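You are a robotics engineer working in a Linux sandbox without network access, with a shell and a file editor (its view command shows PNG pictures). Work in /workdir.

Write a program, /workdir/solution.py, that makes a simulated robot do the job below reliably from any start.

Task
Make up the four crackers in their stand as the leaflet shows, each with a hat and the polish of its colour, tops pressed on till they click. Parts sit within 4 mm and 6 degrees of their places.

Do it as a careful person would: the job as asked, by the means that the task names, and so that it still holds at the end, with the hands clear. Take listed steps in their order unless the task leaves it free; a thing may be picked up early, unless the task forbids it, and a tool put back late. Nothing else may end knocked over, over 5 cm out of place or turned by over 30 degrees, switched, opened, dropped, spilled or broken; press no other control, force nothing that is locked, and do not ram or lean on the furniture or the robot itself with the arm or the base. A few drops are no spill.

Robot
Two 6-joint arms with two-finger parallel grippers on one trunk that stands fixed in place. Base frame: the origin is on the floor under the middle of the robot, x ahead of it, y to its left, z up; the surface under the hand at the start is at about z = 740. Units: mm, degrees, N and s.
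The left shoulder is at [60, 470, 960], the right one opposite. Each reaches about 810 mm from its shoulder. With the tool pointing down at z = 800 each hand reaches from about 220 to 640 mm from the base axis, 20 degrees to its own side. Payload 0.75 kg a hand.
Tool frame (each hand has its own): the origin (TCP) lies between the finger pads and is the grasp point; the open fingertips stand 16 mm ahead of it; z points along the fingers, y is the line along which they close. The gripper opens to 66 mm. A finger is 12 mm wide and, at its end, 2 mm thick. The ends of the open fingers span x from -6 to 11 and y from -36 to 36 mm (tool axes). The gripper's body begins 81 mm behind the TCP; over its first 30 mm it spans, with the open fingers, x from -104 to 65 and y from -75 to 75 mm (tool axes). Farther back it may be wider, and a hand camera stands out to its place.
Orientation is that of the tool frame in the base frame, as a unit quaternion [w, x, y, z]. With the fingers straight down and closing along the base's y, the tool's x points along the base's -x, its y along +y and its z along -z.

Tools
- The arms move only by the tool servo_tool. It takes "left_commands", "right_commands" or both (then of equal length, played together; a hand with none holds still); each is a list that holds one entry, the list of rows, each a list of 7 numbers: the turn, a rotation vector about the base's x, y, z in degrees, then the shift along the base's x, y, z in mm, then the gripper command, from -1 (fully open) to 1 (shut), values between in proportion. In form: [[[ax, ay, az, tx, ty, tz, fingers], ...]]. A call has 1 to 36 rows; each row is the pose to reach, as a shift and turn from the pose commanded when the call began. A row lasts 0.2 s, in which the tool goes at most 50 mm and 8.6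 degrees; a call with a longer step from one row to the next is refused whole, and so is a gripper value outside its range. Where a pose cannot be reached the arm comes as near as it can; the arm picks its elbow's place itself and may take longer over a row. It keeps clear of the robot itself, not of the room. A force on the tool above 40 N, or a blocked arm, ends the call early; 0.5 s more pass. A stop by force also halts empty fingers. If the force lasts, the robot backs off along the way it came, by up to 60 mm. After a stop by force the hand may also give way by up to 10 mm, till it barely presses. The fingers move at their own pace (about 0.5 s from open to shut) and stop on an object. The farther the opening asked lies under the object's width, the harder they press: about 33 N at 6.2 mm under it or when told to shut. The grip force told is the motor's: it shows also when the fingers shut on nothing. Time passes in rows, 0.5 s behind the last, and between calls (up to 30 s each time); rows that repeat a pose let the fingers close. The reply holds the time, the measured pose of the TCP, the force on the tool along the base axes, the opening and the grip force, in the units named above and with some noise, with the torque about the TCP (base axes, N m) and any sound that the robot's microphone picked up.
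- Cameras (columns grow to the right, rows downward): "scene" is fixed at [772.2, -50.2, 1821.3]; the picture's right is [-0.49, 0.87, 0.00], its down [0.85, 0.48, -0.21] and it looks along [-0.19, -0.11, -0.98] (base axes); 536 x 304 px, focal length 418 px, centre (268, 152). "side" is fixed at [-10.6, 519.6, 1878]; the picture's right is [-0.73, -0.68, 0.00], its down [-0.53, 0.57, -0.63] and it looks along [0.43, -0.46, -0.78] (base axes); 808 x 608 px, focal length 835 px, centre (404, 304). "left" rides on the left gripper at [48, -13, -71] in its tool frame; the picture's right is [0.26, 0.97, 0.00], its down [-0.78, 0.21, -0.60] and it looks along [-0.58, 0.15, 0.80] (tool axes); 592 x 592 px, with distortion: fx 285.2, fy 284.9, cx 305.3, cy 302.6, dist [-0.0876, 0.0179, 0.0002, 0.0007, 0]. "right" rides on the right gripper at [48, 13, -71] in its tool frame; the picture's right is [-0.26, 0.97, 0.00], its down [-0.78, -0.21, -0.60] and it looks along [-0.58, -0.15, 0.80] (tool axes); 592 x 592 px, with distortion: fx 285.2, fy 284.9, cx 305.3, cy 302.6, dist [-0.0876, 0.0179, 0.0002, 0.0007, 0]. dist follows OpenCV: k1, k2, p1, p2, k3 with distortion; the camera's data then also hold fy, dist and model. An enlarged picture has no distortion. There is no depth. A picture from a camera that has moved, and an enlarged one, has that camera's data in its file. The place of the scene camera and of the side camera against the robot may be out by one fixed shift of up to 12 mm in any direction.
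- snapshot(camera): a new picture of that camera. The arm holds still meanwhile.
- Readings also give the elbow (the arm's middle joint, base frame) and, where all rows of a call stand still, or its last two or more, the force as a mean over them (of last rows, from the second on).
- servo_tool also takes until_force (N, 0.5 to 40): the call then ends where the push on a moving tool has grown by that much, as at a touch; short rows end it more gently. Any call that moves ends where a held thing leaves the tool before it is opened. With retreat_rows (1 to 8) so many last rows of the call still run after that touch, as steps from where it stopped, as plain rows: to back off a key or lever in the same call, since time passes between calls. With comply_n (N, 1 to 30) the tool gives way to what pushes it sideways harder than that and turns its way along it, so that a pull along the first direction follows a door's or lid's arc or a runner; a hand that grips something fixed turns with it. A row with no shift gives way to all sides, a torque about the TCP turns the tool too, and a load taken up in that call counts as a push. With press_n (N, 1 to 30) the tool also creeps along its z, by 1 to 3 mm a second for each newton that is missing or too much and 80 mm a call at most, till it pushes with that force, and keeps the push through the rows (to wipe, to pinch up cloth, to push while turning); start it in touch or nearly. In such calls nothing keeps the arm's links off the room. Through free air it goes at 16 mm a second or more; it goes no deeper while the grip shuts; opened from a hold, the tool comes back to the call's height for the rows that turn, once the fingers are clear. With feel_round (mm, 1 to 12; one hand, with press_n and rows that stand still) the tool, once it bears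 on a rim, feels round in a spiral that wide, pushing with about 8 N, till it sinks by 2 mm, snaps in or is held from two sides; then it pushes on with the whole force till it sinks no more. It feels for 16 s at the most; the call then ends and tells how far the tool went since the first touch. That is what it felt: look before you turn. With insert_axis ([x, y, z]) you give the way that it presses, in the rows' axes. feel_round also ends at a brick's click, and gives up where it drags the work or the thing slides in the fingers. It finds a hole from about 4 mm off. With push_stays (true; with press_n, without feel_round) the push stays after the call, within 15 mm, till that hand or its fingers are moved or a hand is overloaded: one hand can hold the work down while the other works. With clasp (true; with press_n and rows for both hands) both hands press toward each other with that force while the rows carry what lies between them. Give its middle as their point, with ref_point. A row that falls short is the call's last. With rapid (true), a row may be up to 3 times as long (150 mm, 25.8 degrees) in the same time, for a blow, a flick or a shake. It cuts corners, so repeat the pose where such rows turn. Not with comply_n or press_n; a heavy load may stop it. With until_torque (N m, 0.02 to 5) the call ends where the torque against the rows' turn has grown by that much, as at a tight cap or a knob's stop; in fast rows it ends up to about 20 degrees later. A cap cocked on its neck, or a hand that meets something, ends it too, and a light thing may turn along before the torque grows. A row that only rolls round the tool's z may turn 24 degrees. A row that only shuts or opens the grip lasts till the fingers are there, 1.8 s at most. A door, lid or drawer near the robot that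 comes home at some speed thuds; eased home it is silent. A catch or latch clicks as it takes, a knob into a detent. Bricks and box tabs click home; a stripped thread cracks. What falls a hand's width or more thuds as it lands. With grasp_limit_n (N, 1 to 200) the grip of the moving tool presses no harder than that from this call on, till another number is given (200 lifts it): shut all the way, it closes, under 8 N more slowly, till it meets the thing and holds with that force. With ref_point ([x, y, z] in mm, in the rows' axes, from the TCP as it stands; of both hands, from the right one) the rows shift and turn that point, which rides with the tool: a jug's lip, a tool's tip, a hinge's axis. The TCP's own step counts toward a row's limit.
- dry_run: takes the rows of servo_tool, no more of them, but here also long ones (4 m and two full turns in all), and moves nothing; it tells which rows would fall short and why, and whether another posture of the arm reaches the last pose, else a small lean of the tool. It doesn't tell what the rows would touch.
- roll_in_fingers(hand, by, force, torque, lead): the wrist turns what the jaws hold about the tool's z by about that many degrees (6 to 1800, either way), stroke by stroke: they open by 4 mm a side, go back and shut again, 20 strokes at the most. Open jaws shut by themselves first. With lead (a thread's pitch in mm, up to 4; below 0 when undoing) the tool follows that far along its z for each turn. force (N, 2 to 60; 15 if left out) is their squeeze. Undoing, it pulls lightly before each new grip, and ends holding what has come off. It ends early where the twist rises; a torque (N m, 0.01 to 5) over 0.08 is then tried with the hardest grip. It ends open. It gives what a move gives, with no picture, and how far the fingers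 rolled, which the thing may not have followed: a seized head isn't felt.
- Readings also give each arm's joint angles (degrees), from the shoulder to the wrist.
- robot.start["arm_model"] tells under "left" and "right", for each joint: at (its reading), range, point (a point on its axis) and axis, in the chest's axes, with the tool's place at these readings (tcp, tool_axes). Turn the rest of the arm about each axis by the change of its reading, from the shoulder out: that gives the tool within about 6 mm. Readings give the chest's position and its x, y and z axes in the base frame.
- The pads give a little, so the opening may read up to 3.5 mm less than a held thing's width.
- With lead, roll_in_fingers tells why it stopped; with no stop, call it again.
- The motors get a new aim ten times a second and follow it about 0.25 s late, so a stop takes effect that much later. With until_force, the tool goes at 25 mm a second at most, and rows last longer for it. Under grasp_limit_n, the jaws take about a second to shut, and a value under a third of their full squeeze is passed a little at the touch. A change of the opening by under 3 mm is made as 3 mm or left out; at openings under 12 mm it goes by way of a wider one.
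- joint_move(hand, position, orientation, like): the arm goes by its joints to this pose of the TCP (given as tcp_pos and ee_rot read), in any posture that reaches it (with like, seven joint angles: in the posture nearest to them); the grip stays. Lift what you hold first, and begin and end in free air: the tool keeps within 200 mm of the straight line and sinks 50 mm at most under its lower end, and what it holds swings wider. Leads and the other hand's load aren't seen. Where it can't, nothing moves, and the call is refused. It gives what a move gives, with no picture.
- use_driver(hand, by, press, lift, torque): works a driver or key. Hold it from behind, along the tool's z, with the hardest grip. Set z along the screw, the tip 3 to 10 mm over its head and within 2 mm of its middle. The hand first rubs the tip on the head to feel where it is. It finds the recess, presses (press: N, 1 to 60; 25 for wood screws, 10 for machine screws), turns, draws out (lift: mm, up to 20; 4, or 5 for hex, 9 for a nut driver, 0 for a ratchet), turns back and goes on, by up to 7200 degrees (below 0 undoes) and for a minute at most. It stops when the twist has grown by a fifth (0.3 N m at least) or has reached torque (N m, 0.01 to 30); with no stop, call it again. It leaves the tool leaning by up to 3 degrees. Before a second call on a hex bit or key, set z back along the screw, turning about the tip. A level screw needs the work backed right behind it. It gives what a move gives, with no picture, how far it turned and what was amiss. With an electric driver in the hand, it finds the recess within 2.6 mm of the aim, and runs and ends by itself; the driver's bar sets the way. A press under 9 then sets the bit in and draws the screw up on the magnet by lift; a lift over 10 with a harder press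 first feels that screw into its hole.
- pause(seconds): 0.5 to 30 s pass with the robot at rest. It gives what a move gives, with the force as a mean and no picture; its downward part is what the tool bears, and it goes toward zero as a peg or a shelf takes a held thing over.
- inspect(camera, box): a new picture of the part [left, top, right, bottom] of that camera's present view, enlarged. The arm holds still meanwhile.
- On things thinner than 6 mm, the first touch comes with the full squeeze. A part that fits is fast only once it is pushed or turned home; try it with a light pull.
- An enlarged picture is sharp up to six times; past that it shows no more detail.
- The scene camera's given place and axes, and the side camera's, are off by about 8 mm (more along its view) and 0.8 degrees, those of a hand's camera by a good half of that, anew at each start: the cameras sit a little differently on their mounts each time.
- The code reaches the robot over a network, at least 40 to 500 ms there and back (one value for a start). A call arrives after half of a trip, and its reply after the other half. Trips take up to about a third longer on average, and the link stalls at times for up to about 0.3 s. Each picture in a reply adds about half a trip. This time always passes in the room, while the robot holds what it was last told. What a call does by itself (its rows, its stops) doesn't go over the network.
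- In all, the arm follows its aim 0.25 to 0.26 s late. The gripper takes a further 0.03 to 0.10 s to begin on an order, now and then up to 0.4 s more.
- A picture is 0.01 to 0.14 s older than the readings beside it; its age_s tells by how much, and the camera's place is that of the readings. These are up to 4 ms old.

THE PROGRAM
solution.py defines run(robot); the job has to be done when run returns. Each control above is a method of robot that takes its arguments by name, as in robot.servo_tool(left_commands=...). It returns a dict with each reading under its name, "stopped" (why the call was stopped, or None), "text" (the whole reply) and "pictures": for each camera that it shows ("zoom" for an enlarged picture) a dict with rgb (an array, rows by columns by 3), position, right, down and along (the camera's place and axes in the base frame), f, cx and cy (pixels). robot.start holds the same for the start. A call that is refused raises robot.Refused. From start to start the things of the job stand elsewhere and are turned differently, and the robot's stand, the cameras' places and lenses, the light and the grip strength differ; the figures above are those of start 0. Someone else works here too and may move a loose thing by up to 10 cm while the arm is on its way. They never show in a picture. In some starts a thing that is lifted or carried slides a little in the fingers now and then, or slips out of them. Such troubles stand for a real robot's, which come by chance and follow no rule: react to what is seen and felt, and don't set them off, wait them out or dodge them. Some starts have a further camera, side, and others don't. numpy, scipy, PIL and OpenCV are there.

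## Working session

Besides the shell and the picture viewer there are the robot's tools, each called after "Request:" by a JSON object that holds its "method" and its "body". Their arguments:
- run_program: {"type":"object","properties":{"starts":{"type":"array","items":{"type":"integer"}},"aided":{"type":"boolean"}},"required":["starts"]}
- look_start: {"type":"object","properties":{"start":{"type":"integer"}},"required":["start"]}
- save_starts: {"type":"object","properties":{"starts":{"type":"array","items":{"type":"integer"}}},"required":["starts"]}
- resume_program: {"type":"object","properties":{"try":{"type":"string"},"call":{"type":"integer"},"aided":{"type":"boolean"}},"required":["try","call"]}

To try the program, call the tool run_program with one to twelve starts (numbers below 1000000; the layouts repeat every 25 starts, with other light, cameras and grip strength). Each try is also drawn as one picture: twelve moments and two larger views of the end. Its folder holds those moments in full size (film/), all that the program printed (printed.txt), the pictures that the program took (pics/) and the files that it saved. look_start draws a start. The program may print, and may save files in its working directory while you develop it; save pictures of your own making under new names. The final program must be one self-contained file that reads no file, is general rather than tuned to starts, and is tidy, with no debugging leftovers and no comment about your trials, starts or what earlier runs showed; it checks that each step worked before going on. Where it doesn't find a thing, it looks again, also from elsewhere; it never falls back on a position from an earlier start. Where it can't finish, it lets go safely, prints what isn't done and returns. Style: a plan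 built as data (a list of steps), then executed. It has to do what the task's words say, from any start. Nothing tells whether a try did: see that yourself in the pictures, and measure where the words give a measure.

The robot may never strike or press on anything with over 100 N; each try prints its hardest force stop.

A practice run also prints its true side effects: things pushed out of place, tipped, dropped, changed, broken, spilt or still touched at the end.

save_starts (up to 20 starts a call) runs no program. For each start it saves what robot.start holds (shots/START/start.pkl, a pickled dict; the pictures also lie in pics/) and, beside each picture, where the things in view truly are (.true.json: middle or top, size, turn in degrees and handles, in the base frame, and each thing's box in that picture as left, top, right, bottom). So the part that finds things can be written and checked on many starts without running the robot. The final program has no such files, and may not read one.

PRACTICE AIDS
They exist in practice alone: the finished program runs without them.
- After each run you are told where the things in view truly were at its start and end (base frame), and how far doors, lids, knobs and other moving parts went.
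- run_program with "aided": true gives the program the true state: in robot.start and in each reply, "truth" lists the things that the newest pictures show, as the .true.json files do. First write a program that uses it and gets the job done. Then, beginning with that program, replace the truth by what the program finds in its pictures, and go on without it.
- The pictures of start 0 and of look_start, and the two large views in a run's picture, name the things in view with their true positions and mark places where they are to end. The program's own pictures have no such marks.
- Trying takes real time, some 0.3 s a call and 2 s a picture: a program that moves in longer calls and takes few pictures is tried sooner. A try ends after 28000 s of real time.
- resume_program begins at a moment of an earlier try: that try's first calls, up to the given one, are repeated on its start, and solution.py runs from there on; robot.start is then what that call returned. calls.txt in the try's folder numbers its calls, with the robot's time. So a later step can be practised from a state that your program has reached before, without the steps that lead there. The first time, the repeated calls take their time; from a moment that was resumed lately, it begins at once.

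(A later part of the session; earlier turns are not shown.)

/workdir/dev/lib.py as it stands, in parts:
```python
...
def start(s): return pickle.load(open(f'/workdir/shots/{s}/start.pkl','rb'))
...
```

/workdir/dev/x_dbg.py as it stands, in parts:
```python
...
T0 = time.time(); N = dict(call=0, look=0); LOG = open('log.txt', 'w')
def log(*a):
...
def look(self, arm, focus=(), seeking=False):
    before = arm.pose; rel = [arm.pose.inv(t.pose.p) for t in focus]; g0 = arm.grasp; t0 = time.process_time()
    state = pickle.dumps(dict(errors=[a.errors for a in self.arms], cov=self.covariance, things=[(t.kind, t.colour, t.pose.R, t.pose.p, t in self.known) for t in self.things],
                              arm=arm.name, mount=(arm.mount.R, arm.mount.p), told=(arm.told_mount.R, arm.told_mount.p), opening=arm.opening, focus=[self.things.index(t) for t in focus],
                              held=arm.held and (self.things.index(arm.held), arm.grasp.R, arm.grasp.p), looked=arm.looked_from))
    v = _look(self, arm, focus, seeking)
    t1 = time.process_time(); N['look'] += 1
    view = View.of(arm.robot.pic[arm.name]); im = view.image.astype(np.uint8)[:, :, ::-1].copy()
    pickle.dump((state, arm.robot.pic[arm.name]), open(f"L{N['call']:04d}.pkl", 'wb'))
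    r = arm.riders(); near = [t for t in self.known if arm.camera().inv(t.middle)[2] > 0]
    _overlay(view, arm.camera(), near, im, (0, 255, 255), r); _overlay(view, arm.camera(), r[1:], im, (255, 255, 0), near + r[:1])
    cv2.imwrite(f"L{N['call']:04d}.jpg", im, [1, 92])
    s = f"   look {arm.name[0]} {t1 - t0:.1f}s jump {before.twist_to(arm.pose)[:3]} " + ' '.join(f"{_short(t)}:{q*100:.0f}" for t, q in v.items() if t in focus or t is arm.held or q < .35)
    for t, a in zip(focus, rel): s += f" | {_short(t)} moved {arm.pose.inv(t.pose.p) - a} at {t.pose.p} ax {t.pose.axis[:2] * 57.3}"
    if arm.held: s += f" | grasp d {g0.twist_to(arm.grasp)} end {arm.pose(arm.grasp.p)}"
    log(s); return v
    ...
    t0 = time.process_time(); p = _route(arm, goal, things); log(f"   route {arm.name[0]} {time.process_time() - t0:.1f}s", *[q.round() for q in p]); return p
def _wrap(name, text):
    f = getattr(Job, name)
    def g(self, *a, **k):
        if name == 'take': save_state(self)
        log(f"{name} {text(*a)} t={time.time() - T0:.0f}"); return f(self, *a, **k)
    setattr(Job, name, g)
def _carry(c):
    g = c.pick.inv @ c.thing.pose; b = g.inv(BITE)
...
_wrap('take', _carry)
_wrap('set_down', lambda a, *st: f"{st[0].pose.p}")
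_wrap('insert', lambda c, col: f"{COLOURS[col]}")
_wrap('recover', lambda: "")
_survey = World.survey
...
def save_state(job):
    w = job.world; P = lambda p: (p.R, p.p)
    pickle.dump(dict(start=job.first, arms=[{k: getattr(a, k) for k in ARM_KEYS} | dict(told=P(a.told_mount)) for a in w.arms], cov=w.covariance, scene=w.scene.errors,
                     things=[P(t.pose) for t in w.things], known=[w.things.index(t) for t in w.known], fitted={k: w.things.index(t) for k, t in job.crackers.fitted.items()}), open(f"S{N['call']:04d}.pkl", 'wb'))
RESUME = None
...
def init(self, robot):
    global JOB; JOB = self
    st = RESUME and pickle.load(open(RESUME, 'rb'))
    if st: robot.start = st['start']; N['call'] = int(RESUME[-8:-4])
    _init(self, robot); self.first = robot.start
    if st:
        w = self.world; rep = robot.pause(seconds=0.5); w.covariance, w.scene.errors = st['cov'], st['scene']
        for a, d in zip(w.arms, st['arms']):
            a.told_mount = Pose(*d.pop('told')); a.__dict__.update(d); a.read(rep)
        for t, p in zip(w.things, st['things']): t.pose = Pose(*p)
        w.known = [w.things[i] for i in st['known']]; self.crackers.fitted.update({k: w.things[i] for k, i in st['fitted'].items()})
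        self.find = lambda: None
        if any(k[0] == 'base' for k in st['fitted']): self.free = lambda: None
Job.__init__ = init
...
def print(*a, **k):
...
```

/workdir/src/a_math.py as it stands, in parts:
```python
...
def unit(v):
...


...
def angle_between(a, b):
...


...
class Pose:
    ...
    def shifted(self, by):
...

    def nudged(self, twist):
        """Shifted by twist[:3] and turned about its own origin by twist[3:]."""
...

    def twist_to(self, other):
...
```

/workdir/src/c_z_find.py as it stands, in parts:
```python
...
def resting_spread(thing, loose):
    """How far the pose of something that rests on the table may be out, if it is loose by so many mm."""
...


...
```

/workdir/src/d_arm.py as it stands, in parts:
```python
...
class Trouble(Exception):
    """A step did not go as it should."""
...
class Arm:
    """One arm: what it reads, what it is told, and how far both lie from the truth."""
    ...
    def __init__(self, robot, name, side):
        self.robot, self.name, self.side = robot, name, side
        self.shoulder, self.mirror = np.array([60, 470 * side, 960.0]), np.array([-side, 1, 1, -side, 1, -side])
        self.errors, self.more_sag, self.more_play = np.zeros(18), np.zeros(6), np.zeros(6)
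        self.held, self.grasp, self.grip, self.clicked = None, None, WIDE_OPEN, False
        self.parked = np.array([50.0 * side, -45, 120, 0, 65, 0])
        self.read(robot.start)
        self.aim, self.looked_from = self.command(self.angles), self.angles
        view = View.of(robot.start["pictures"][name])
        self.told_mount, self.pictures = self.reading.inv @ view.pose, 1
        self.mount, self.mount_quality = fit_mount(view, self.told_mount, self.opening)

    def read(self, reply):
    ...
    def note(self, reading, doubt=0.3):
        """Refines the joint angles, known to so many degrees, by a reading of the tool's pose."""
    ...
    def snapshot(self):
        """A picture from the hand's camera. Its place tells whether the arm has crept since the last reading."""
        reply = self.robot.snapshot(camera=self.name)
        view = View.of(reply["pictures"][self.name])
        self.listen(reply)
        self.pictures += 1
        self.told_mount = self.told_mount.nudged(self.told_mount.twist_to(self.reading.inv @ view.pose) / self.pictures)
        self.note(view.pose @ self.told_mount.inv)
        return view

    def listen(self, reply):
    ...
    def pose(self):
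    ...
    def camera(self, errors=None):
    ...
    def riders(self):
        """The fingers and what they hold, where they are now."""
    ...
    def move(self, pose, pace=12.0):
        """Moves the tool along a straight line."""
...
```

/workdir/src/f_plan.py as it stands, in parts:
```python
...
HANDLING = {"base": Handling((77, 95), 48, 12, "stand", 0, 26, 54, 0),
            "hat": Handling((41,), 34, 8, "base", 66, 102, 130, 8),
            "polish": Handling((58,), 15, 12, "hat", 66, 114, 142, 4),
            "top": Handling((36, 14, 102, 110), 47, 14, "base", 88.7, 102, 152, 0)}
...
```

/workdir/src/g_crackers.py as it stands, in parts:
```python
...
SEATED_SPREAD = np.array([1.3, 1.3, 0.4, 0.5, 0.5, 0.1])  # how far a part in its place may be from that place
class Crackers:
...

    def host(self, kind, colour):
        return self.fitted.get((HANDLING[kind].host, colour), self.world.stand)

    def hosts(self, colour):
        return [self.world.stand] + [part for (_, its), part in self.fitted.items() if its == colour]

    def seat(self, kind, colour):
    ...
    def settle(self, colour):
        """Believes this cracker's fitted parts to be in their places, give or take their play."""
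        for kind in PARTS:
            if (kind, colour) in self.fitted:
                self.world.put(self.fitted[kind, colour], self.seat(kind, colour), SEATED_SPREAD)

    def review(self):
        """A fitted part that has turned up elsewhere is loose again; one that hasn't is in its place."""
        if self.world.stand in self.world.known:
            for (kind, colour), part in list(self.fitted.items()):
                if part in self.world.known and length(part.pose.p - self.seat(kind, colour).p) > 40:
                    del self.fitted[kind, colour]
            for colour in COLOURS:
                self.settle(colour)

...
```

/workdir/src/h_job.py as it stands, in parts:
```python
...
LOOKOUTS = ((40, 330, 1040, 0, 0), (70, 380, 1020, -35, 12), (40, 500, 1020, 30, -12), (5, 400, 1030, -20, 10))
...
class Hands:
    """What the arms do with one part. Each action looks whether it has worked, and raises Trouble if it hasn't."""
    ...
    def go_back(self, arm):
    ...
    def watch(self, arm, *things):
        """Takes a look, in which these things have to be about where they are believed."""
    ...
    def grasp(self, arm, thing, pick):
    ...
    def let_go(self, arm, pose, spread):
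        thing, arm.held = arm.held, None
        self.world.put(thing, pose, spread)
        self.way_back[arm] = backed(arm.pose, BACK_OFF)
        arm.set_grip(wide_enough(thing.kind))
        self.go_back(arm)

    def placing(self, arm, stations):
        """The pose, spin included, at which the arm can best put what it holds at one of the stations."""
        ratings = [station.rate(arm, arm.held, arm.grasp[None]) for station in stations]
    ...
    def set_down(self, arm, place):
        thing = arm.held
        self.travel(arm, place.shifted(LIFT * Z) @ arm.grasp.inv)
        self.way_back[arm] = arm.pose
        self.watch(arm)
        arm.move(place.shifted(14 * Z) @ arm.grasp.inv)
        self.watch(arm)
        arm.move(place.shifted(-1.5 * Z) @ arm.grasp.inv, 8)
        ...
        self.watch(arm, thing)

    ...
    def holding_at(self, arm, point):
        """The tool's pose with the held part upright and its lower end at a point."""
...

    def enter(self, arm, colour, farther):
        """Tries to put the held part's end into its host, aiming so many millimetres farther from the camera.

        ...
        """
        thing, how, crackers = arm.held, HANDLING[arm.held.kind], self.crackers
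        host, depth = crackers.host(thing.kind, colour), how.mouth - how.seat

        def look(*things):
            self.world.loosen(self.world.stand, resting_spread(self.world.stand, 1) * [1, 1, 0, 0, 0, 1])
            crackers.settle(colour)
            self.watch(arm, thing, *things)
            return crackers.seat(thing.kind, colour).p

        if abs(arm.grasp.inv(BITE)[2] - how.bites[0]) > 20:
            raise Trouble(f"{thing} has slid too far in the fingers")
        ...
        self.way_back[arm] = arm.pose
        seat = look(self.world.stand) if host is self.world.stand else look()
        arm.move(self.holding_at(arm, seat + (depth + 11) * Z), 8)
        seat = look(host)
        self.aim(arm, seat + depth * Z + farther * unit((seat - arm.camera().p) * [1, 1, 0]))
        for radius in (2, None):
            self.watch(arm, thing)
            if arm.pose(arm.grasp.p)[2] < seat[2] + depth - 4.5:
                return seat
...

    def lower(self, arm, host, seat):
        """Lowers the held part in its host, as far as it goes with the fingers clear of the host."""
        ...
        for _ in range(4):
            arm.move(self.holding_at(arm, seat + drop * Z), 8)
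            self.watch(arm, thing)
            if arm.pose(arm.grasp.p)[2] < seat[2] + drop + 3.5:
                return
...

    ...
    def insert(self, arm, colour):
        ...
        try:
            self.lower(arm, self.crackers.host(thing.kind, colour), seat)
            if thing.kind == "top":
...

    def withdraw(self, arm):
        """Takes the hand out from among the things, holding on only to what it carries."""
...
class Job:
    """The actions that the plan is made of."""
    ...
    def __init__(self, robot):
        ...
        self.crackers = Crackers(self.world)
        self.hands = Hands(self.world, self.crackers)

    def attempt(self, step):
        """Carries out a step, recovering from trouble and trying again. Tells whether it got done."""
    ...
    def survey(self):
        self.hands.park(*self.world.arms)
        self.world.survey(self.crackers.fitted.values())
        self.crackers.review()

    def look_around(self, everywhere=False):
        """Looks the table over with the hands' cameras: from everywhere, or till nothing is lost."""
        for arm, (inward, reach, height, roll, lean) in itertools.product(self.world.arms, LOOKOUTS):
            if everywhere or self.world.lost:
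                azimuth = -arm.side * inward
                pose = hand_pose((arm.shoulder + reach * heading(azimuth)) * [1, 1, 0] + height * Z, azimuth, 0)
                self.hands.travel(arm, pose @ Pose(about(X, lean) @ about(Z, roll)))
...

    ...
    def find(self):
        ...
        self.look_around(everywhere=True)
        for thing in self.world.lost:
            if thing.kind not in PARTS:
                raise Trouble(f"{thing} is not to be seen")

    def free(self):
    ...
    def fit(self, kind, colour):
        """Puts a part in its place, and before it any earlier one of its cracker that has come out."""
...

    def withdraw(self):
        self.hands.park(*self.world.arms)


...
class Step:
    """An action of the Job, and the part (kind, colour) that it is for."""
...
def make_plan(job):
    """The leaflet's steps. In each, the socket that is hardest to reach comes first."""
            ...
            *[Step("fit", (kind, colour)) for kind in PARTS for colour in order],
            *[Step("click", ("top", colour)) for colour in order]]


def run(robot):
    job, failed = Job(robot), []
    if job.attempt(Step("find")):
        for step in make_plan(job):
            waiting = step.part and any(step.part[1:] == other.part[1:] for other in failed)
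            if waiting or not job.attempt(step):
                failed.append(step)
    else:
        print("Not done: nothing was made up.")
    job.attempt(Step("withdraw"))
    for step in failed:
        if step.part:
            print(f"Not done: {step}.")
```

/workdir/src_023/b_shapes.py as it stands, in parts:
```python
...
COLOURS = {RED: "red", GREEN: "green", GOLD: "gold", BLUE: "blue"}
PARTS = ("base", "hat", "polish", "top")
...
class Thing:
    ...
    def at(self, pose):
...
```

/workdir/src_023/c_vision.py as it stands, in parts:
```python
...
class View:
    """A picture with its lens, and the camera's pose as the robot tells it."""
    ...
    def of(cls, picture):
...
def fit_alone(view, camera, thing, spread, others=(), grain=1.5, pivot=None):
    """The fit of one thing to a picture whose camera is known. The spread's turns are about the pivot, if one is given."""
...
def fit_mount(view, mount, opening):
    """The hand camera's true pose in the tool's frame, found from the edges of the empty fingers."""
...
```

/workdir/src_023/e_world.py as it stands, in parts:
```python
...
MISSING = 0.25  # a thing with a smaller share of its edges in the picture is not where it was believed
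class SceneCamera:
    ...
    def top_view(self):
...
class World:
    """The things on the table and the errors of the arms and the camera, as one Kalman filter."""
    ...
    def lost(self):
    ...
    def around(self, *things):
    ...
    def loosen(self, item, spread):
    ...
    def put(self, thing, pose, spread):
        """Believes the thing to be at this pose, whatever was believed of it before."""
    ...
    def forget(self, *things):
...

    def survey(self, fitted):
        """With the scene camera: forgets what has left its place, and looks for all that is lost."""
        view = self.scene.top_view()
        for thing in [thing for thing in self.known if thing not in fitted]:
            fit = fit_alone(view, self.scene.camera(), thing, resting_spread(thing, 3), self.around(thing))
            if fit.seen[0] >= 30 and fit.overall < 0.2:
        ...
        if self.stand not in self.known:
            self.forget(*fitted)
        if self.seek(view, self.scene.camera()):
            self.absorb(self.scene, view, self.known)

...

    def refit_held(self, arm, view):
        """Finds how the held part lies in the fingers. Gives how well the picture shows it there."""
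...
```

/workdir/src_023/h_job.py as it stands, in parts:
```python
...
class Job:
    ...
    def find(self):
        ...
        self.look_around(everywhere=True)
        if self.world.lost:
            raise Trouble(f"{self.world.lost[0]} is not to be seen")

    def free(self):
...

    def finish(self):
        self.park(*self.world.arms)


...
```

```bash
cd /workdir; cat > dev/sub.py <<'E'
def sub(p,*pairs):
    p='/workdir/'+p; s=open(p).read()
    for a,b in pairs:
        assert s.count(a)==1,(p,a,s.count(a)); s=s.replace(a,b)
    open(p,'w').write(s)
E
PYTHONPATH=dev python - <<'E'
from sub import sub
sub('src/d_arm.py',('''        view = View.of(reply["pictures"][self.name])
        self.listen(reply)
        self.pictures += 1
        self.told_mount = self.told_mount.nudged(self.told_mount.twist_to(self.reading.inv @ view.pose) / self.pictures)
        self.note(view.pose @ self.told_mount.inv)
        return view
''','''        self.view, self.pictures = View.of(reply["pictures"][self.name]), self.pictures + 1
        self.listen(reply)
        self.told_mount = self.told_mount.nudged(self.told_mount.twist_to(self.reading.inv @ self.view.pose) / self.pictures)
        self.note(self.view.pose @ self.told_mount.inv)
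        return self.view
'''),('''        view = View.of(robot.start["pictures"][name])
        self.told_mount, self.pictures = self.reading.inv @ view.pose, 1
        self.mount, self.mount_quality = fit_mount(view, self.told_mount, self.opening)
''','''        self.view, self.pictures = View.of(robot.start["pictures"][name]), 1
        self.told_mount = self.reading.inv @ self.view.pose
        self.mount, self.mount_quality = fit_mount(self.view, self.told_mount, self.opening)
'''))
sub('src/e_world.py',('''    def refit_held(''','''    def height_of(self, arm, thing):
        """Looks how far a part is above where it is believed: 0 if it is about there, None if it is not to be seen."""
        self.look(arm, [thing])
        fits = [fit_alone(arm.view, arm.camera(), thing.at(thing.pose.shifted(height * Z)), [1.5, 1.5, 2, 1.5, 1.5, 0.1],
                          [*self.around(thing), *arm.riders()]) for height in range(0, 40, 4)]
        best = max(fits, key=lambda fit: fit.merit)
        if fits[0].seen[0] < 30 or fits[0].match[0] > max(MISSING, best.match[0] - 0.1):
            return 0
        height = best.things[0].pose.p[2] - thing.pose.p[2]
        return None if best.match[0] < 0.35 else height * (height > 3.5)

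    def refit_held('''),
('''    def survey(self, fitted):
        """With the scene camera: forgets what has left its place, and looks for all that is lost."""
        view = self.scene.top_view()
        for thing in [thing for thing in self.known if thing not in fitted]:
''','''    def survey(self, covered):
        """With the scene camera: forgets what has left its place, and looks for all that is lost."""
        view = self.scene.top_view()
        for thing in self.around(*covered):
'''),("            self.forget(*fitted)\n","            self.forget(*covered)\n"))
sub('src/g_crackers.py',('''    def host(self''','''    def covered(self):
        """The fitted parts that a later one hides from above."""
        return [part for colour in COLOURS for part in self.hosts(colour)[1:-1]]

    def undone(self):
        missing = [f"the {name} cracker has no {kind}" for colour, name in COLOURS.items() for kind in PARTS
                   if (kind, colour) not in self.fitted]
        return missing + [f"the {name} top has not clicked" for colour, name in COLOURS.items() if colour not in self.clicked]

    def host(self'''),
("        return [self.world.stand] + [part for (_, its), part in self.fitted.items() if its == colour]\n",
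 "        return [self.world.stand] + [self.fitted[kind, colour] for kind in PARTS if (kind, colour) in self.fitted]\n"),
('''        for kind in PARTS:
            if (kind, colour) in self.fitted:
                self.world.put(self.fitted[kind, colour], self.seat(kind, colour), SEATED_SPREAD)
''','''        for part in self.hosts(colour)[1:]:
            self.world.put(part, self.seat(part.kind, colour), SEATED_SPREAD)
'''),
("                    del self.fitted[kind, colour]\n","                    del self.fitted[kind, colour]\n                    self.clicked.discard(colour)\n"))
sub('src/h_job.py',('''        def look(*things):
            self.world.loosen(self.world.stand, resting_spread(self.world.stand, 1) * [1, 1, 0, 0, 0, 1])
            crackers.settle(colour)
            self.watch(arm, thing, *things)
            return crackers.seat(thing.kind, colour).p

''',''),
('''        host, depth = crackers.host(thing.kind, colour), how.mouth - how.seat

''','''        host, depth = crackers.host(thing.kind, colour), how.mouth - how.seat
'''),
('''        seat = look(self.world.stand) if host is self.world.stand else look()
''','''        seat = self.watch_seat(arm, colour, *[host] * (host is self.world.stand))
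'''),("        seat = look(host)\n","        seat = self.watch_seat(arm, colour, host)\n"),
('''        for radius in (2, None):
            self.watch(arm, thing)
''','''        for radius in (2, None):
            self.watch_seat(arm, colour)
'''),
('''        self.go_back(arm)
        self.watch(arm, thing)
        return None
''','''        self.go_back(arm)
        self.watch_seat(arm, colour)
        return None
'''),
('''    def enter(self''','''    def watch_seat(self, arm, colour, *things):
        """Takes a look at the held part and at its cracker, which may have been pushed. Gives the part's seat."""
        self.world.loosen(self.world.stand, resting_spread(self.world.stand, 1) * [1, 1, 0, 0, 0, 1])
        self.crackers.settle(colour)
        self.watch(arm, arm.held, *things)
        return self.crackers.seat(arm.held.kind, colour).p

    def enter(self'''),
('''    def lower(self, arm, host, seat):''','''    def lower(self, arm, colour, seat):'''),
('''        thing = arm.held
        skin =''','''        thing, host = arm.held, self.crackers.host(arm.held.kind, colour)
        skin ='''),
('''            arm.move(self.holding_at(arm, seat + drop * Z), 8)
            self.watch(arm, thing)
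''','''            arm.move(self.holding_at(arm, seat + drop * Z), 8)
            self.watch_seat(arm, colour)
'''),("self.lower(arm, self.crackers.host(thing.kind, colour), seat)","self.lower(arm, colour, seat)"),
("self.world.survey(self.crackers.fitted.values())","self.world.survey(self.crackers.covered())"),
('''        for arm, (inward, reach, height, roll, lean) in itertools.product(self.world.arms, LOOKOUTS):
            if everywhere or self.world.lost:
                azimuth = -arm.side * inward
''','''        aside = next(self.asides)
        for arm, (inward, reach, height, roll, lean) in itertools.product(self.world.arms, LOOKOUTS):
            if everywhere or self.world.lost:
                azimuth = -arm.side * (inward + aside)
'''),
('''        self.hands = Hands(self.world, self.crackers)
''','''        self.hands = Hands(self.world, self.crackers)
        self.asides = itertools.cycle((0, -15, 12))  # each look around is from other places than the last
'''),
('''        for thing in self.world.lost:
            if thing.kind not in PARTS:
                raise Trouble(f"{thing} is not to be seen")
''','''        if self.world.lost:
            raise Trouble(f"{self.world.lost[0]} is not to be seen")
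'''),
("    def withdraw(self):\n","    def finish(self):\n"),
('''            *[Step("click", ("top", colour)) for colour in order]]''','''            Step("survey"),
            *[Step("click", ("top", colour)) for colour in order]]'''))
s=open('/workdir/src/h_job.py').read(); s=s[:s.index('def run(robot):')]+'''def run(robot):
    job, held_up = Job(robot), set()
    job.attempt(Step("find"))
    if all(thing.kind in PARTS for thing in job.world.lost):
        for step in make_plan(job):
            cracker = step.part[1:]
            if not (step.action == "fit" and cracker in held_up) and not job.attempt(step):
                held_up.add(cracker)
    job.attempt(Step("finish"))
    for lack in job.crackers.undone():
        print(f"Not done: {lack}.")
'''
open('/workdir/src/h_job.py','w').write(s)
sub('dev/x_dbg.py',('''def _wrap(name, text):
    f = getattr(Job, name)
    def g(self, *a, **k):
        if name == 'take': save_state(self)
        log(f"{name} {text(*a)} t={time.time() - T0:.0f}"); return f(self, *a, **k)
    setattr(Job, name, g)
''','''def _wrap(name, text, cls=Hands):
    f = getattr(cls, name)
    def g(self, *a, **k):
        if name == 'take': save_state(JOB)
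        log(f"{name} {text(*a)} t={time.time() - T0:.0f}"); return f(self, *a, **k)
    setattr(cls, name, g)
_ws = Hands.watch_seat
def watch_seat(self, arm, colour, *things):
    seat = _ws(self, arm, colour, *things); d = arm.pose(arm.grasp.p) - seat; s = unit((seat - arm.camera().p) * [1, 1, 0]); how = HANDLING[arm.held.kind]
    log(f"   off {arm.held.kind} along {d @ s:.1f} across {d @ np.cross(Z, s):.1f} over mouth {d[2] - how.mouth + how.seat:.1f} tilt {angle_between((arm.pose @ arm.grasp).axis, Z):.1f}"); return seat
Hands.watch_seat = watch_seat
_wig = Arm.wiggle
def wiggle(self, point, radius, down):
    a = self.pose(point); _wig(self, point, radius, down); log(f"   wiggle moved {self.pose(point) - a} F {self.force}")
Arm.wiggle = wiggle
_ho = World.height_of
def height_of(self, arm, thing):
    h = _ho(self, arm, thing); log(f"seated {thing} {h}"); return h
World.height_of = height_of
'''),
('''_wrap('set_down', lambda a, *st: f"{st[0].pose.p}")
_wrap('insert', lambda c, col: f"{COLOURS[col]}")
_wrap('recover', lambda: "")''','''_wrap('set_down', lambda a, place: f"{place.p} {place.axis}")
_wrap('enter', lambda a, col, far: f"{a.held} {COLOURS[col]} {far}")
_wrap('recover', lambda: "", Job)'''),
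("if t in focus or t is arm.held or q < .35","if t in focus or t is arm.held or q < .3"),
("fitted={k: w.things.index(t) for k, t in job.crackers.fitted.items()})","clicked=job.crackers.clicked, fitted={k: w.things.index(t) for k, t in job.crackers.fitted.items()})"),
("        self.find = lambda: None\n","        self.find = lambda: None; self.crackers.clicked = st['clicked']\n"))
E
cat dev/find2.py | head -30; dev/build.sh dev/x_dbg.py && OMP_NUM_THREADS=1 timeout 500 python dev/plan2.py 0 0 2>&1 | tail -5; cat dev/plan2.py
```

```text
exec(open('/workdir/dev/lib.py').read())
# detection on the plain start pictures (low resolution, arms in the way); also collects blue tops + leaflets
extra={}
for s in map(int,sys.argv[1:]):
    d=start(s); T=truth(s)
    for cam in('scene','side'):
        if cam not in d['pictures']: continue
        v=View.of(d['pictures'][cam]); vis=[t for t in T if v.holds(v.project(v.pose,t.middle))]
        R,sc=search(v,v.pose,vis,[],60,4); c=Pose(R.T@v.pose.R,v.pose.p)
        cov=np.diag(np.r_[8,8,8,.8,.8,.8,np.tile([.3,.3,.1,.05,.05,.4],len(vis))]**2)
        f=Fit(v,v.pose,vis,cov,grain=4,start=c); v.pose=f.camera
        w=stitched([v],NEAR_CORNER,FAR_CORNER,1.5); want=[Thing('top',BLUE,Pose()),Thing('leaflet',CREAM,Pose())]
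        fd=find(w,w.pose,[t for t in want if (s%25,t.kind) not in extra],T)
        for t,p in fd.items(): extra[s%25,t.kind]=(p.R,p.p); print(s,cam,t,t.at(p).middle.round(),bearing(p.axis if t.kind=='top' else p.R[:,0]).round(),flush=True)
pickle.dump(extra,open(f'/workdir/dev/extra{sys.argv[1]}.pkl','wb'))
Traceback (most recent call last):
  File "/workdir/dev/plan2.py", line 23, in <module>
    do(C.next_to_fit(st.kind,st.colour),st.colour)
                     ^^^^^^^
AttributeError: 'Step' object has no attribute 'kind'
exec(open('/workdir/dev/lib.py').read())
off=float(sys.argv[1]); r=FakeRobot(0); w0=World(r)
def tiltof(c): return int(round(angle_between(c.pick.axis,-c.thing.pose.axis)))
for s in map(int,sys.argv[2:]):
    w=World.__new__(World); w.arms=w0.arms; T=layout(s); w.stand=[t for t in T if t.kind=='stand'][0]; w.known=w.things=T
    for a in w.arms: a.errors=np.zeros(18); a.errors[1]=off
    class J: world=w; crackers=Crackers(w)
    C=J.crackers; t0=time.time(); out=[]; n=0; worst=0
    def do(c,colour=None):
        global n,worst; n+=1; t=c.thing; g=(c.pick.inv@t.pose); b=g.inv(BITE)
        if c.cost>9 or colour is None: out.append(f"{t.kind[0]}{COLOURS.get(t.colour,'')[:2]}{'*' if colour is None else ''}:{c.cost:.0f}{c.arm.name[0].upper()}{tiltof(c)}b{b[2]:.0f}{'s' if length(b[:2])>1 else ''}")
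        t.pose=c.station.pose
        if c.station.hosts: t.pose=C.seat(t.kind,colour); C.fitted[t.kind,colour]=t
    for st in make_plan(J):
        try:
            if st.action=='free':
                for _ in range(10):
                    c=C.next_to_free()
                    if c is None: break
                    do(c)
            if st.action=='fit':
                for _ in range(6):
                    do(C.next_to_fit(st.kind,st.colour),st.colour)
                    if (st.kind,st.colour) in C.fitted: break
                else: out.append(f'LOOP({st})')
        except Trouble as e: out.append(f'FAIL({st}: {e})')
    print(s,'%.0fs'%(time.time()-t0),n,' '.join(out),flush=True)
```

```bash
cd /workdir && wc -l src/*.py dev/*.py && ls runs | tail
```

```text
    89 src/a_math.py
   196 src/b_shapes.py
   292 src/c_vision.py
   102 src/c_z_find.py
   227 src/d_arm.py
   167 src/e_world.py
   209 src/f_plan.py
   125 src/g_crackers.py
   361 src/h_job.py
    68 dev/base0.py
    26 dev/bias.py
    29 dev/calib.py
     8 dev/cols.py
     7 dev/ctl1.py
    56 dev/dims.py
    51 dev/dims2.py
    11 dev/find1.py
    15 dev/find2.py
    49 dev/fing.py
    10 dev/fmask.py
    14 dev/held1.py
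    22 dev/held2.py
     9 dev/held3.py
    16 dev/held4.py
    17 dev/hsvstat.py
    17 dev/hy.py
    25 dev/kin1.py
    33 dev/kin2.py
    19 dev/lay.py
    17 dev/leaf.py
    35 dev/lib.py
    13 dev/m.py
    14 dev/mont.py
    18 dev/plan1.py
    27 dev/plan2.py
    11 dev/plot.py
    18 dev/pres.py
    14 dev/pres2.py
     8 dev/ramp2.py
    19 dev/replay.py
    12 dev/sag.py
     5 dev/sub.py
    13 dev/sure.py
    11 dev/survey.py
    70 dev/vis0.py
    38 dev/x_ctl.py
   129 dev/x_dbg.py
    23 dev/x_hys.py
    20 dev/x_probe.py
    22 dev/x_ramp.py
    17 dev/x_t1.py
    12 dev/zoom.py
  2836 total
018_start3
019_start0
019_start3
020_start0
020_start3
021_start1
022_start0
022_start3
023_start0
023_start3
```

```bash
cd /workdir && cat src/a_math.py src/b_shapes.py
```

```text
import itertools
from contextlib import suppress
from dataclasses import dataclass, replace
from functools import cached_property

import cv2
import numpy as np
from scipy.spatial import ConvexHull
from scipy.spatial.transform import Rotation

# ------------------------------------------------------------------------------------ geometry

X, Y, Z = np.eye(3)


def unit(v):
    return v / np.maximum(np.linalg.norm(v, axis=-1, keepdims=True), 1e-9)


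def length(v):
    return np.linalg.norm(v, axis=-1)


def turn(vector):
    """The rotation matrix of a rotation vector in degrees."""
    return cv2.Rodrigues(np.radians(np.asarray(vector, float)))[0]


def turn_of(matrix):
    """The rotation vector, in degrees, of a rotation matrix."""
    return Rotation.from_matrix(matrix).as_rotvec(degrees=True)


def about(axis, degrees):
    """The rotation matrices of any array of angles about one axis."""
    angle, cross = np.radians(degrees)[..., None, None], np.cross(np.eye(3), axis)
    return np.eye(3) + np.sin(angle) * cross + (1 - np.cos(angle)) * (cross @ cross)


def angle_between(a, b):
    return np.degrees(np.arctan2(length(np.cross(a, b)), np.sum(a * b, -1)))


def swing(a, b):
    """The shortest rotation that takes direction a to direction b."""
    return turn(unit(np.cross(a, b) + 1e-8 * X) * angle_between(a, b))


def heading(degrees):
    return about(Z, degrees) @ X


def bearing(v):
    return np.degrees(np.arctan2(v[..., 1], v[..., 0]))


class Pose:
    """A rigid motion, or an array of them: rotation matrix R and position p."""

    def __init__(self, R=None, p=(0, 0, 0)):
        self.R = np.eye(3) if R is None else np.asarray(R, float)
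        self.p = np.zeros(self.R.shape[:-1]) + p

    def __matmul__(self, other):
        return Pose(self.R @ other.R, (self.R @ other.p[..., None])[..., 0] + self.p)

    def __getitem__(self, index):
        return Pose(self.R[index], self.p[index])

    def __call__(self, points):
        return np.asarray(points, float) @ self.R.swapaxes(-1, -2) + (self.p[..., None, :] if self.p.ndim > 1 else self.p)

    @property
    def inv(self):
        return Pose(self.R.swapaxes(-1, -2)) @ Pose(p=-self.p)

    @property
    def axis(self):
        return self.R[..., 2]

    def shifted(self, by):
        return Pose(self.R, self.p + by)

    def nudged(self, twist):
        """Shifted by twist[:3] and turned about its own origin by twist[3:]."""
        return Pose(turn(twist[3:]) @ self.R, self.p + twist[:3])

    def twist_to(self, other):
        return np.r_[other.p - self.p, turn_of(other.R @ self.R.T)]


# -------------------------------------------------------------------------------------- shapes

NOTHING, RED, GREEN, GOLD, BLUE, PINK, CREAM, SILVER, BLACK, WOOD, OWN = range(11)
COLOURS = {RED: "red", GREEN: "green", GOLD: "gold", BLUE: "blue"}
PARTS = ("base", "hat", "polish", "top")
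TABLE = 740.0


class Lathe:
    """A solid of revolution. Each (radius, height, material) begins a stretch of its profile."""

    def __init__(self, profile, at=(0, 0, 0)):
        self.at = np.array(at, float)
        self.r, self.h, materials = np.array(profile, float).T
        self.materials = materials[:-1].astype(int)
        r, low, high = self.r.max(), self.h.min(), self.h.max()
        self.corners = self.at + list(itertools.product((-r, r), (-r, r), (low, high)))

    def trace(self, eye, rays):
        """How far each ray goes till it meets the solid, and the material there."""
        (ox, oy, oz), (dx, dy, dz) = eye - self.at, rays.T[:, :, None]
        r0, r1, h0, h1 = self.r[:-1], self.r[1:], self.h[:-1], self.h[1:]
        flat = h0 == h1
        with np.errstate(all="ignore"):
            slope = (r1 - r0) / (h1 - h0)
            r_eye = r0 + slope * (oz - h0)
            a = dx * dx + dy * dy - (slope * dz) ** 2
            b = ox * dx + oy * dy - r_eye * slope * dz
            root = np.sqrt(b * b - a * (ox * ox + oy * oy - r_eye**2))
            t = np.where(flat, (h0 - oz) / dz, np.stack([(-b - root) / a, (-b + root) / a]))
            along = np.where(flat, (np.hypot(ox + t * dx, oy + t * dy) - r0) / (r1 - r0),
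                             (oz + t * dz - h0) / (h1 - h0))
            t = np.where((t > 0) & (along >= 0) & (along <= 1), t, np.inf).min(0)
        return t.min(1), self.materials[t.argmin(1)]

    def edges(self, eye, step):
        """Points and tangents of the rims, and of the contour as seen from the eye."""
        ox, oy, oz = eye - self.at
        points, tangents = [], []
        for r, h in sorted(set(zip(self.r, self.h))):
            if r > 0:
                f = np.linspace(0, 2 * np.pi, max(10, int(2 * np.pi * r / step)), endpoint=False)
                points.append(np.c_[r * np.cos(f), r * np.sin(f), h + 0 * f])
                tangents.append(np.c_[-np.sin(f), np.cos(f), 0 * f])
        for r0, r1, h0, h1 in zip(self.r, self.r[1:], self.h, self.h[1:]):
            if h1 - h0 < 3:
                continue
            cosine = (r0 + (r1 - r0) * (oz - h0) / (h1 - h0)) / max(np.hypot(ox, oy), 1e-6)
            for side in (-1, 1) if abs(cosine) < 1 else ():
                out = heading(np.degrees(np.arctan2(oy, ox) + side * np.arccos(cosine)))
                line = along_line(r0 * out + h0 * Z, r1 * out + h1 * Z, step)
                points.append(line[0])
                tangents.append(line[1])
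        return np.vstack(points) + self.at, np.vstack(tangents)


class Hull:
    """A convex solid of one material; lines are the pairs of corners that show as edges."""

    def __init__(self, corners, material, lines=()):
        self.corners, self.material, self.lines = np.array(corners, float), material, lines
        self.planes = np.unique(ConvexHull(self.corners).equations.round(6), axis=0)

    def trace(self, eye, rays):
        toward = rays @ self.planes[:, :3].T
        with np.errstate(all="ignore"):
            t = -(self.planes[:, :3] @ eye + self.planes[:, 3]) / toward
        enter = np.where(toward < 0, t, -np.inf).max(1)
        leave = np.where(toward > 0, t, np.inf).min(1)
        return np.where((enter > 0) & (enter < leave), enter, np.inf), np.full(len(rays), self.material)

    def edges(self, eye, step):
        lines = [along_line(self.corners[i], self.corners[j], step) for i, j in self.lines]
        return [np.vstack([np.empty((0, 3))] + [line[k] for line in lines]) for k in (0, 1)]


def along_line(a, b, step):
    n = max(2, int(length(b - a) / step))
    return a + np.outer((np.arange(n) + 0.5) / n, b - a), np.tile(unit(b - a), (n, 1))


def slab(low, high, material):
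    """A box whose upper face shows its edges."""
    return Hull(list(itertools.product(*zip(low, high))), material, ((1, 3), (3, 7), (7, 5), (5, 1)))


class Shape:
    def __init__(self, *solids):
        self.solids = solids
        corners = np.vstack([solid.corners for solid in solids])
        self.low, self.high = corners.min(0), corners.max(0)
        self.middle, self.reach = (self.low + self.high) / 2, length(self.high - self.low) / 2


SOCKETS = {colour: np.array([80.0 * i - 120, 7.2, 8.0]) for i, colour in enumerate(COLOURS)}
RING = [(32, 0, WOOD), (32, 26, WOOD), (26.7, 26, WOOD), (24.8, 24, WOOD), (24.8, 0, WOOD)]
SHAPES = {
    "base": Shape(Lathe([(0, 0, OWN), (24, 0, OWN), (24, 31.7, OWN), (11.3, 45, SILVER), (11.3, 51.6, OWN),
                         (24, 63.3, OWN), (24, 88.7, OWN), (20.8, 88.7, SILVER), (20.8, 102, SILVER),
                         (18.3, 102, SILVER), (18.3, 88.3, OWN), (18.3, 66, OWN), (0, 66, OWN)])),
    "top": Shape(Lathe([(0, 52, OWN), (21.8, 52, OWN), (21.8, 0, OWN), (23.4, 0, OWN), (23.4, 55.5, OWN),
                        (11.1, 67.3, SILVER), (11.1, 73.6, OWN), (23.4, 87, OWN), (23.4, 118, OWN),
                        (22.2, 118, OWN), (22.2, 88, OWN), (0, 88, OWN)])),
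    "hat": Shape(Lathe([(12.4, 0, PINK), (17.1, 0, PINK), (17.1, 21, GOLD), (17.1, 26.9, PINK), (17.1, 48, PINK),
                        (13.6, 48, PINK), (12.4, 46.8, PINK), (12.4, 0, PINK)])),
    "polish": Shape(Lathe([(0, 0, OWN), (10, 0, OWN), (11, 1, OWN), (11, 31, OWN), (7.3, 35.5, BLACK), (7.3, 66, BLACK),
                           (0, 66, BLACK)])),
    "stand": Shape(slab((-165, -47.5, 0), (165, 47.5, 8), WOOD),
                   *[Lathe(RING, at) for at in SOCKETS.values()],
                   *[slab((at[0] - 25, -45.5, 8), (at[0] + 25, -29.5, 8.2), colour)
                     for colour, at in SOCKETS.items()]),
    "leaflet": Shape(Hull([(x, y, z) for x, z in ((0, 0), (148, 257), (148, 0)) for y in (-212, 212)], CREAM,
                          ((0, 1), (1, 3), (3, 2), (2, 0)))),
}


@dataclass(eq=False)
class Thing:
    """Something with a shape and a pose. A part's origin is the middle of its lower end."""

    kind: str
    colour: int
    pose: Pose
    shape: Shape = None

    def __post_init__(self):
        self.shape = self.shape or SHAPES[self.kind]

    def __str__(self):
        return f"{COLOURS.get(self.colour, 'the')} {self.kind}"

    @property
    def middle(self):
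        return self.pose(self.shape.middle)

    @property
    def height(self):
        return self.shape.high[2]

    @property
    def radius(self):
        return self.shape.high[0]

    @property
    def lying(self):
        return abs(self.pose.axis[2]) < 0.5

    def at(self, pose):
        return replace(self, pose=pose)

    def nudge(self, twist):
        self.pose = self.pose.nudged(twist)


def trace(things, eye, rays):
    """How far each ray goes till it meets one of the things, and the material there."""
    far, seen = np.full(len(rays), np.inf), np.full(len(rays), NOTHING)
    for thing in things:
        local_eye, local_rays = thing.pose.inv(eye), rays @ thing.pose.R
        for solid in thing.shape.solids:
            low, high = solid.corners.min(0), solid.corners.max(0)
            offset = (low + high) / 2 - local_eye
            near = np.flatnonzero(offset @ offset - (local_rays @ offset) ** 2 < (high - low) @ (high - low) / 4)
            if len(near):
                t, material = solid.trace(local_eye, local_rays[near])
                first = t < far[near]
                far[near[first]] = t[first]
                seen[near[first]] = np.where(material == OWN, thing.colour, material)[first]
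    return far, seen


def distance(thing, points):
    """How far points lie outside a thing, a part counting as a solid cylinder."""
    local = thing.pose.inv(points)
    if thing.kind == "leaflet":
        planes = thing.shape.solids[0].planes
        return (local @ planes[:, :3].T + planes[:, 3]).max(-1)
    beyond = np.abs(local - thing.shape.middle) - (thing.shape.high - thing.shape.middle)
    if thing.kind in PARTS:
        beyond = np.stack([np.hypot(local[..., 0], local[..., 1]) - thing.radius, beyond[..., 2]], -1)
    return length(np.maximum(beyond, 0)) + np.minimum(beyond.max(-1), 0)


# The corners of a finger in the tool's frame, with y counted from half the opening.
FINGER = np.array([(-2, 0.07, 16), (10, 0.17, 16), (7.74, 2.49, 16), (-21.63, 5.39, -40), (18.55, 24.09, -36),
                   (-28, 7, -58), (26, 7, -58), (22, 31, -53), (-20, 31, -53)])
FINGER_ROOT = np.array([(x, y, z) for x, z in ((18, -37), (26, -43), (30, -75), (-30, -75), (-28, -56)) for y in (8, 31)])
FINGER_EDGES = ((0, 1), (0, 3), (2, 4))
BITE = np.array([3.0, 0, 8])  # the point between the pads that goes on a part's axis


def fingers(tool, opening):
    return Thing("fingers", BLACK, tool, Shape(*[Hull((corners + opening / 2 * Y) * [1, side, 1], BLACK)
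                                                 for corners in (FINGER, FINGER_ROOT) for side in (1, -1)]))
```

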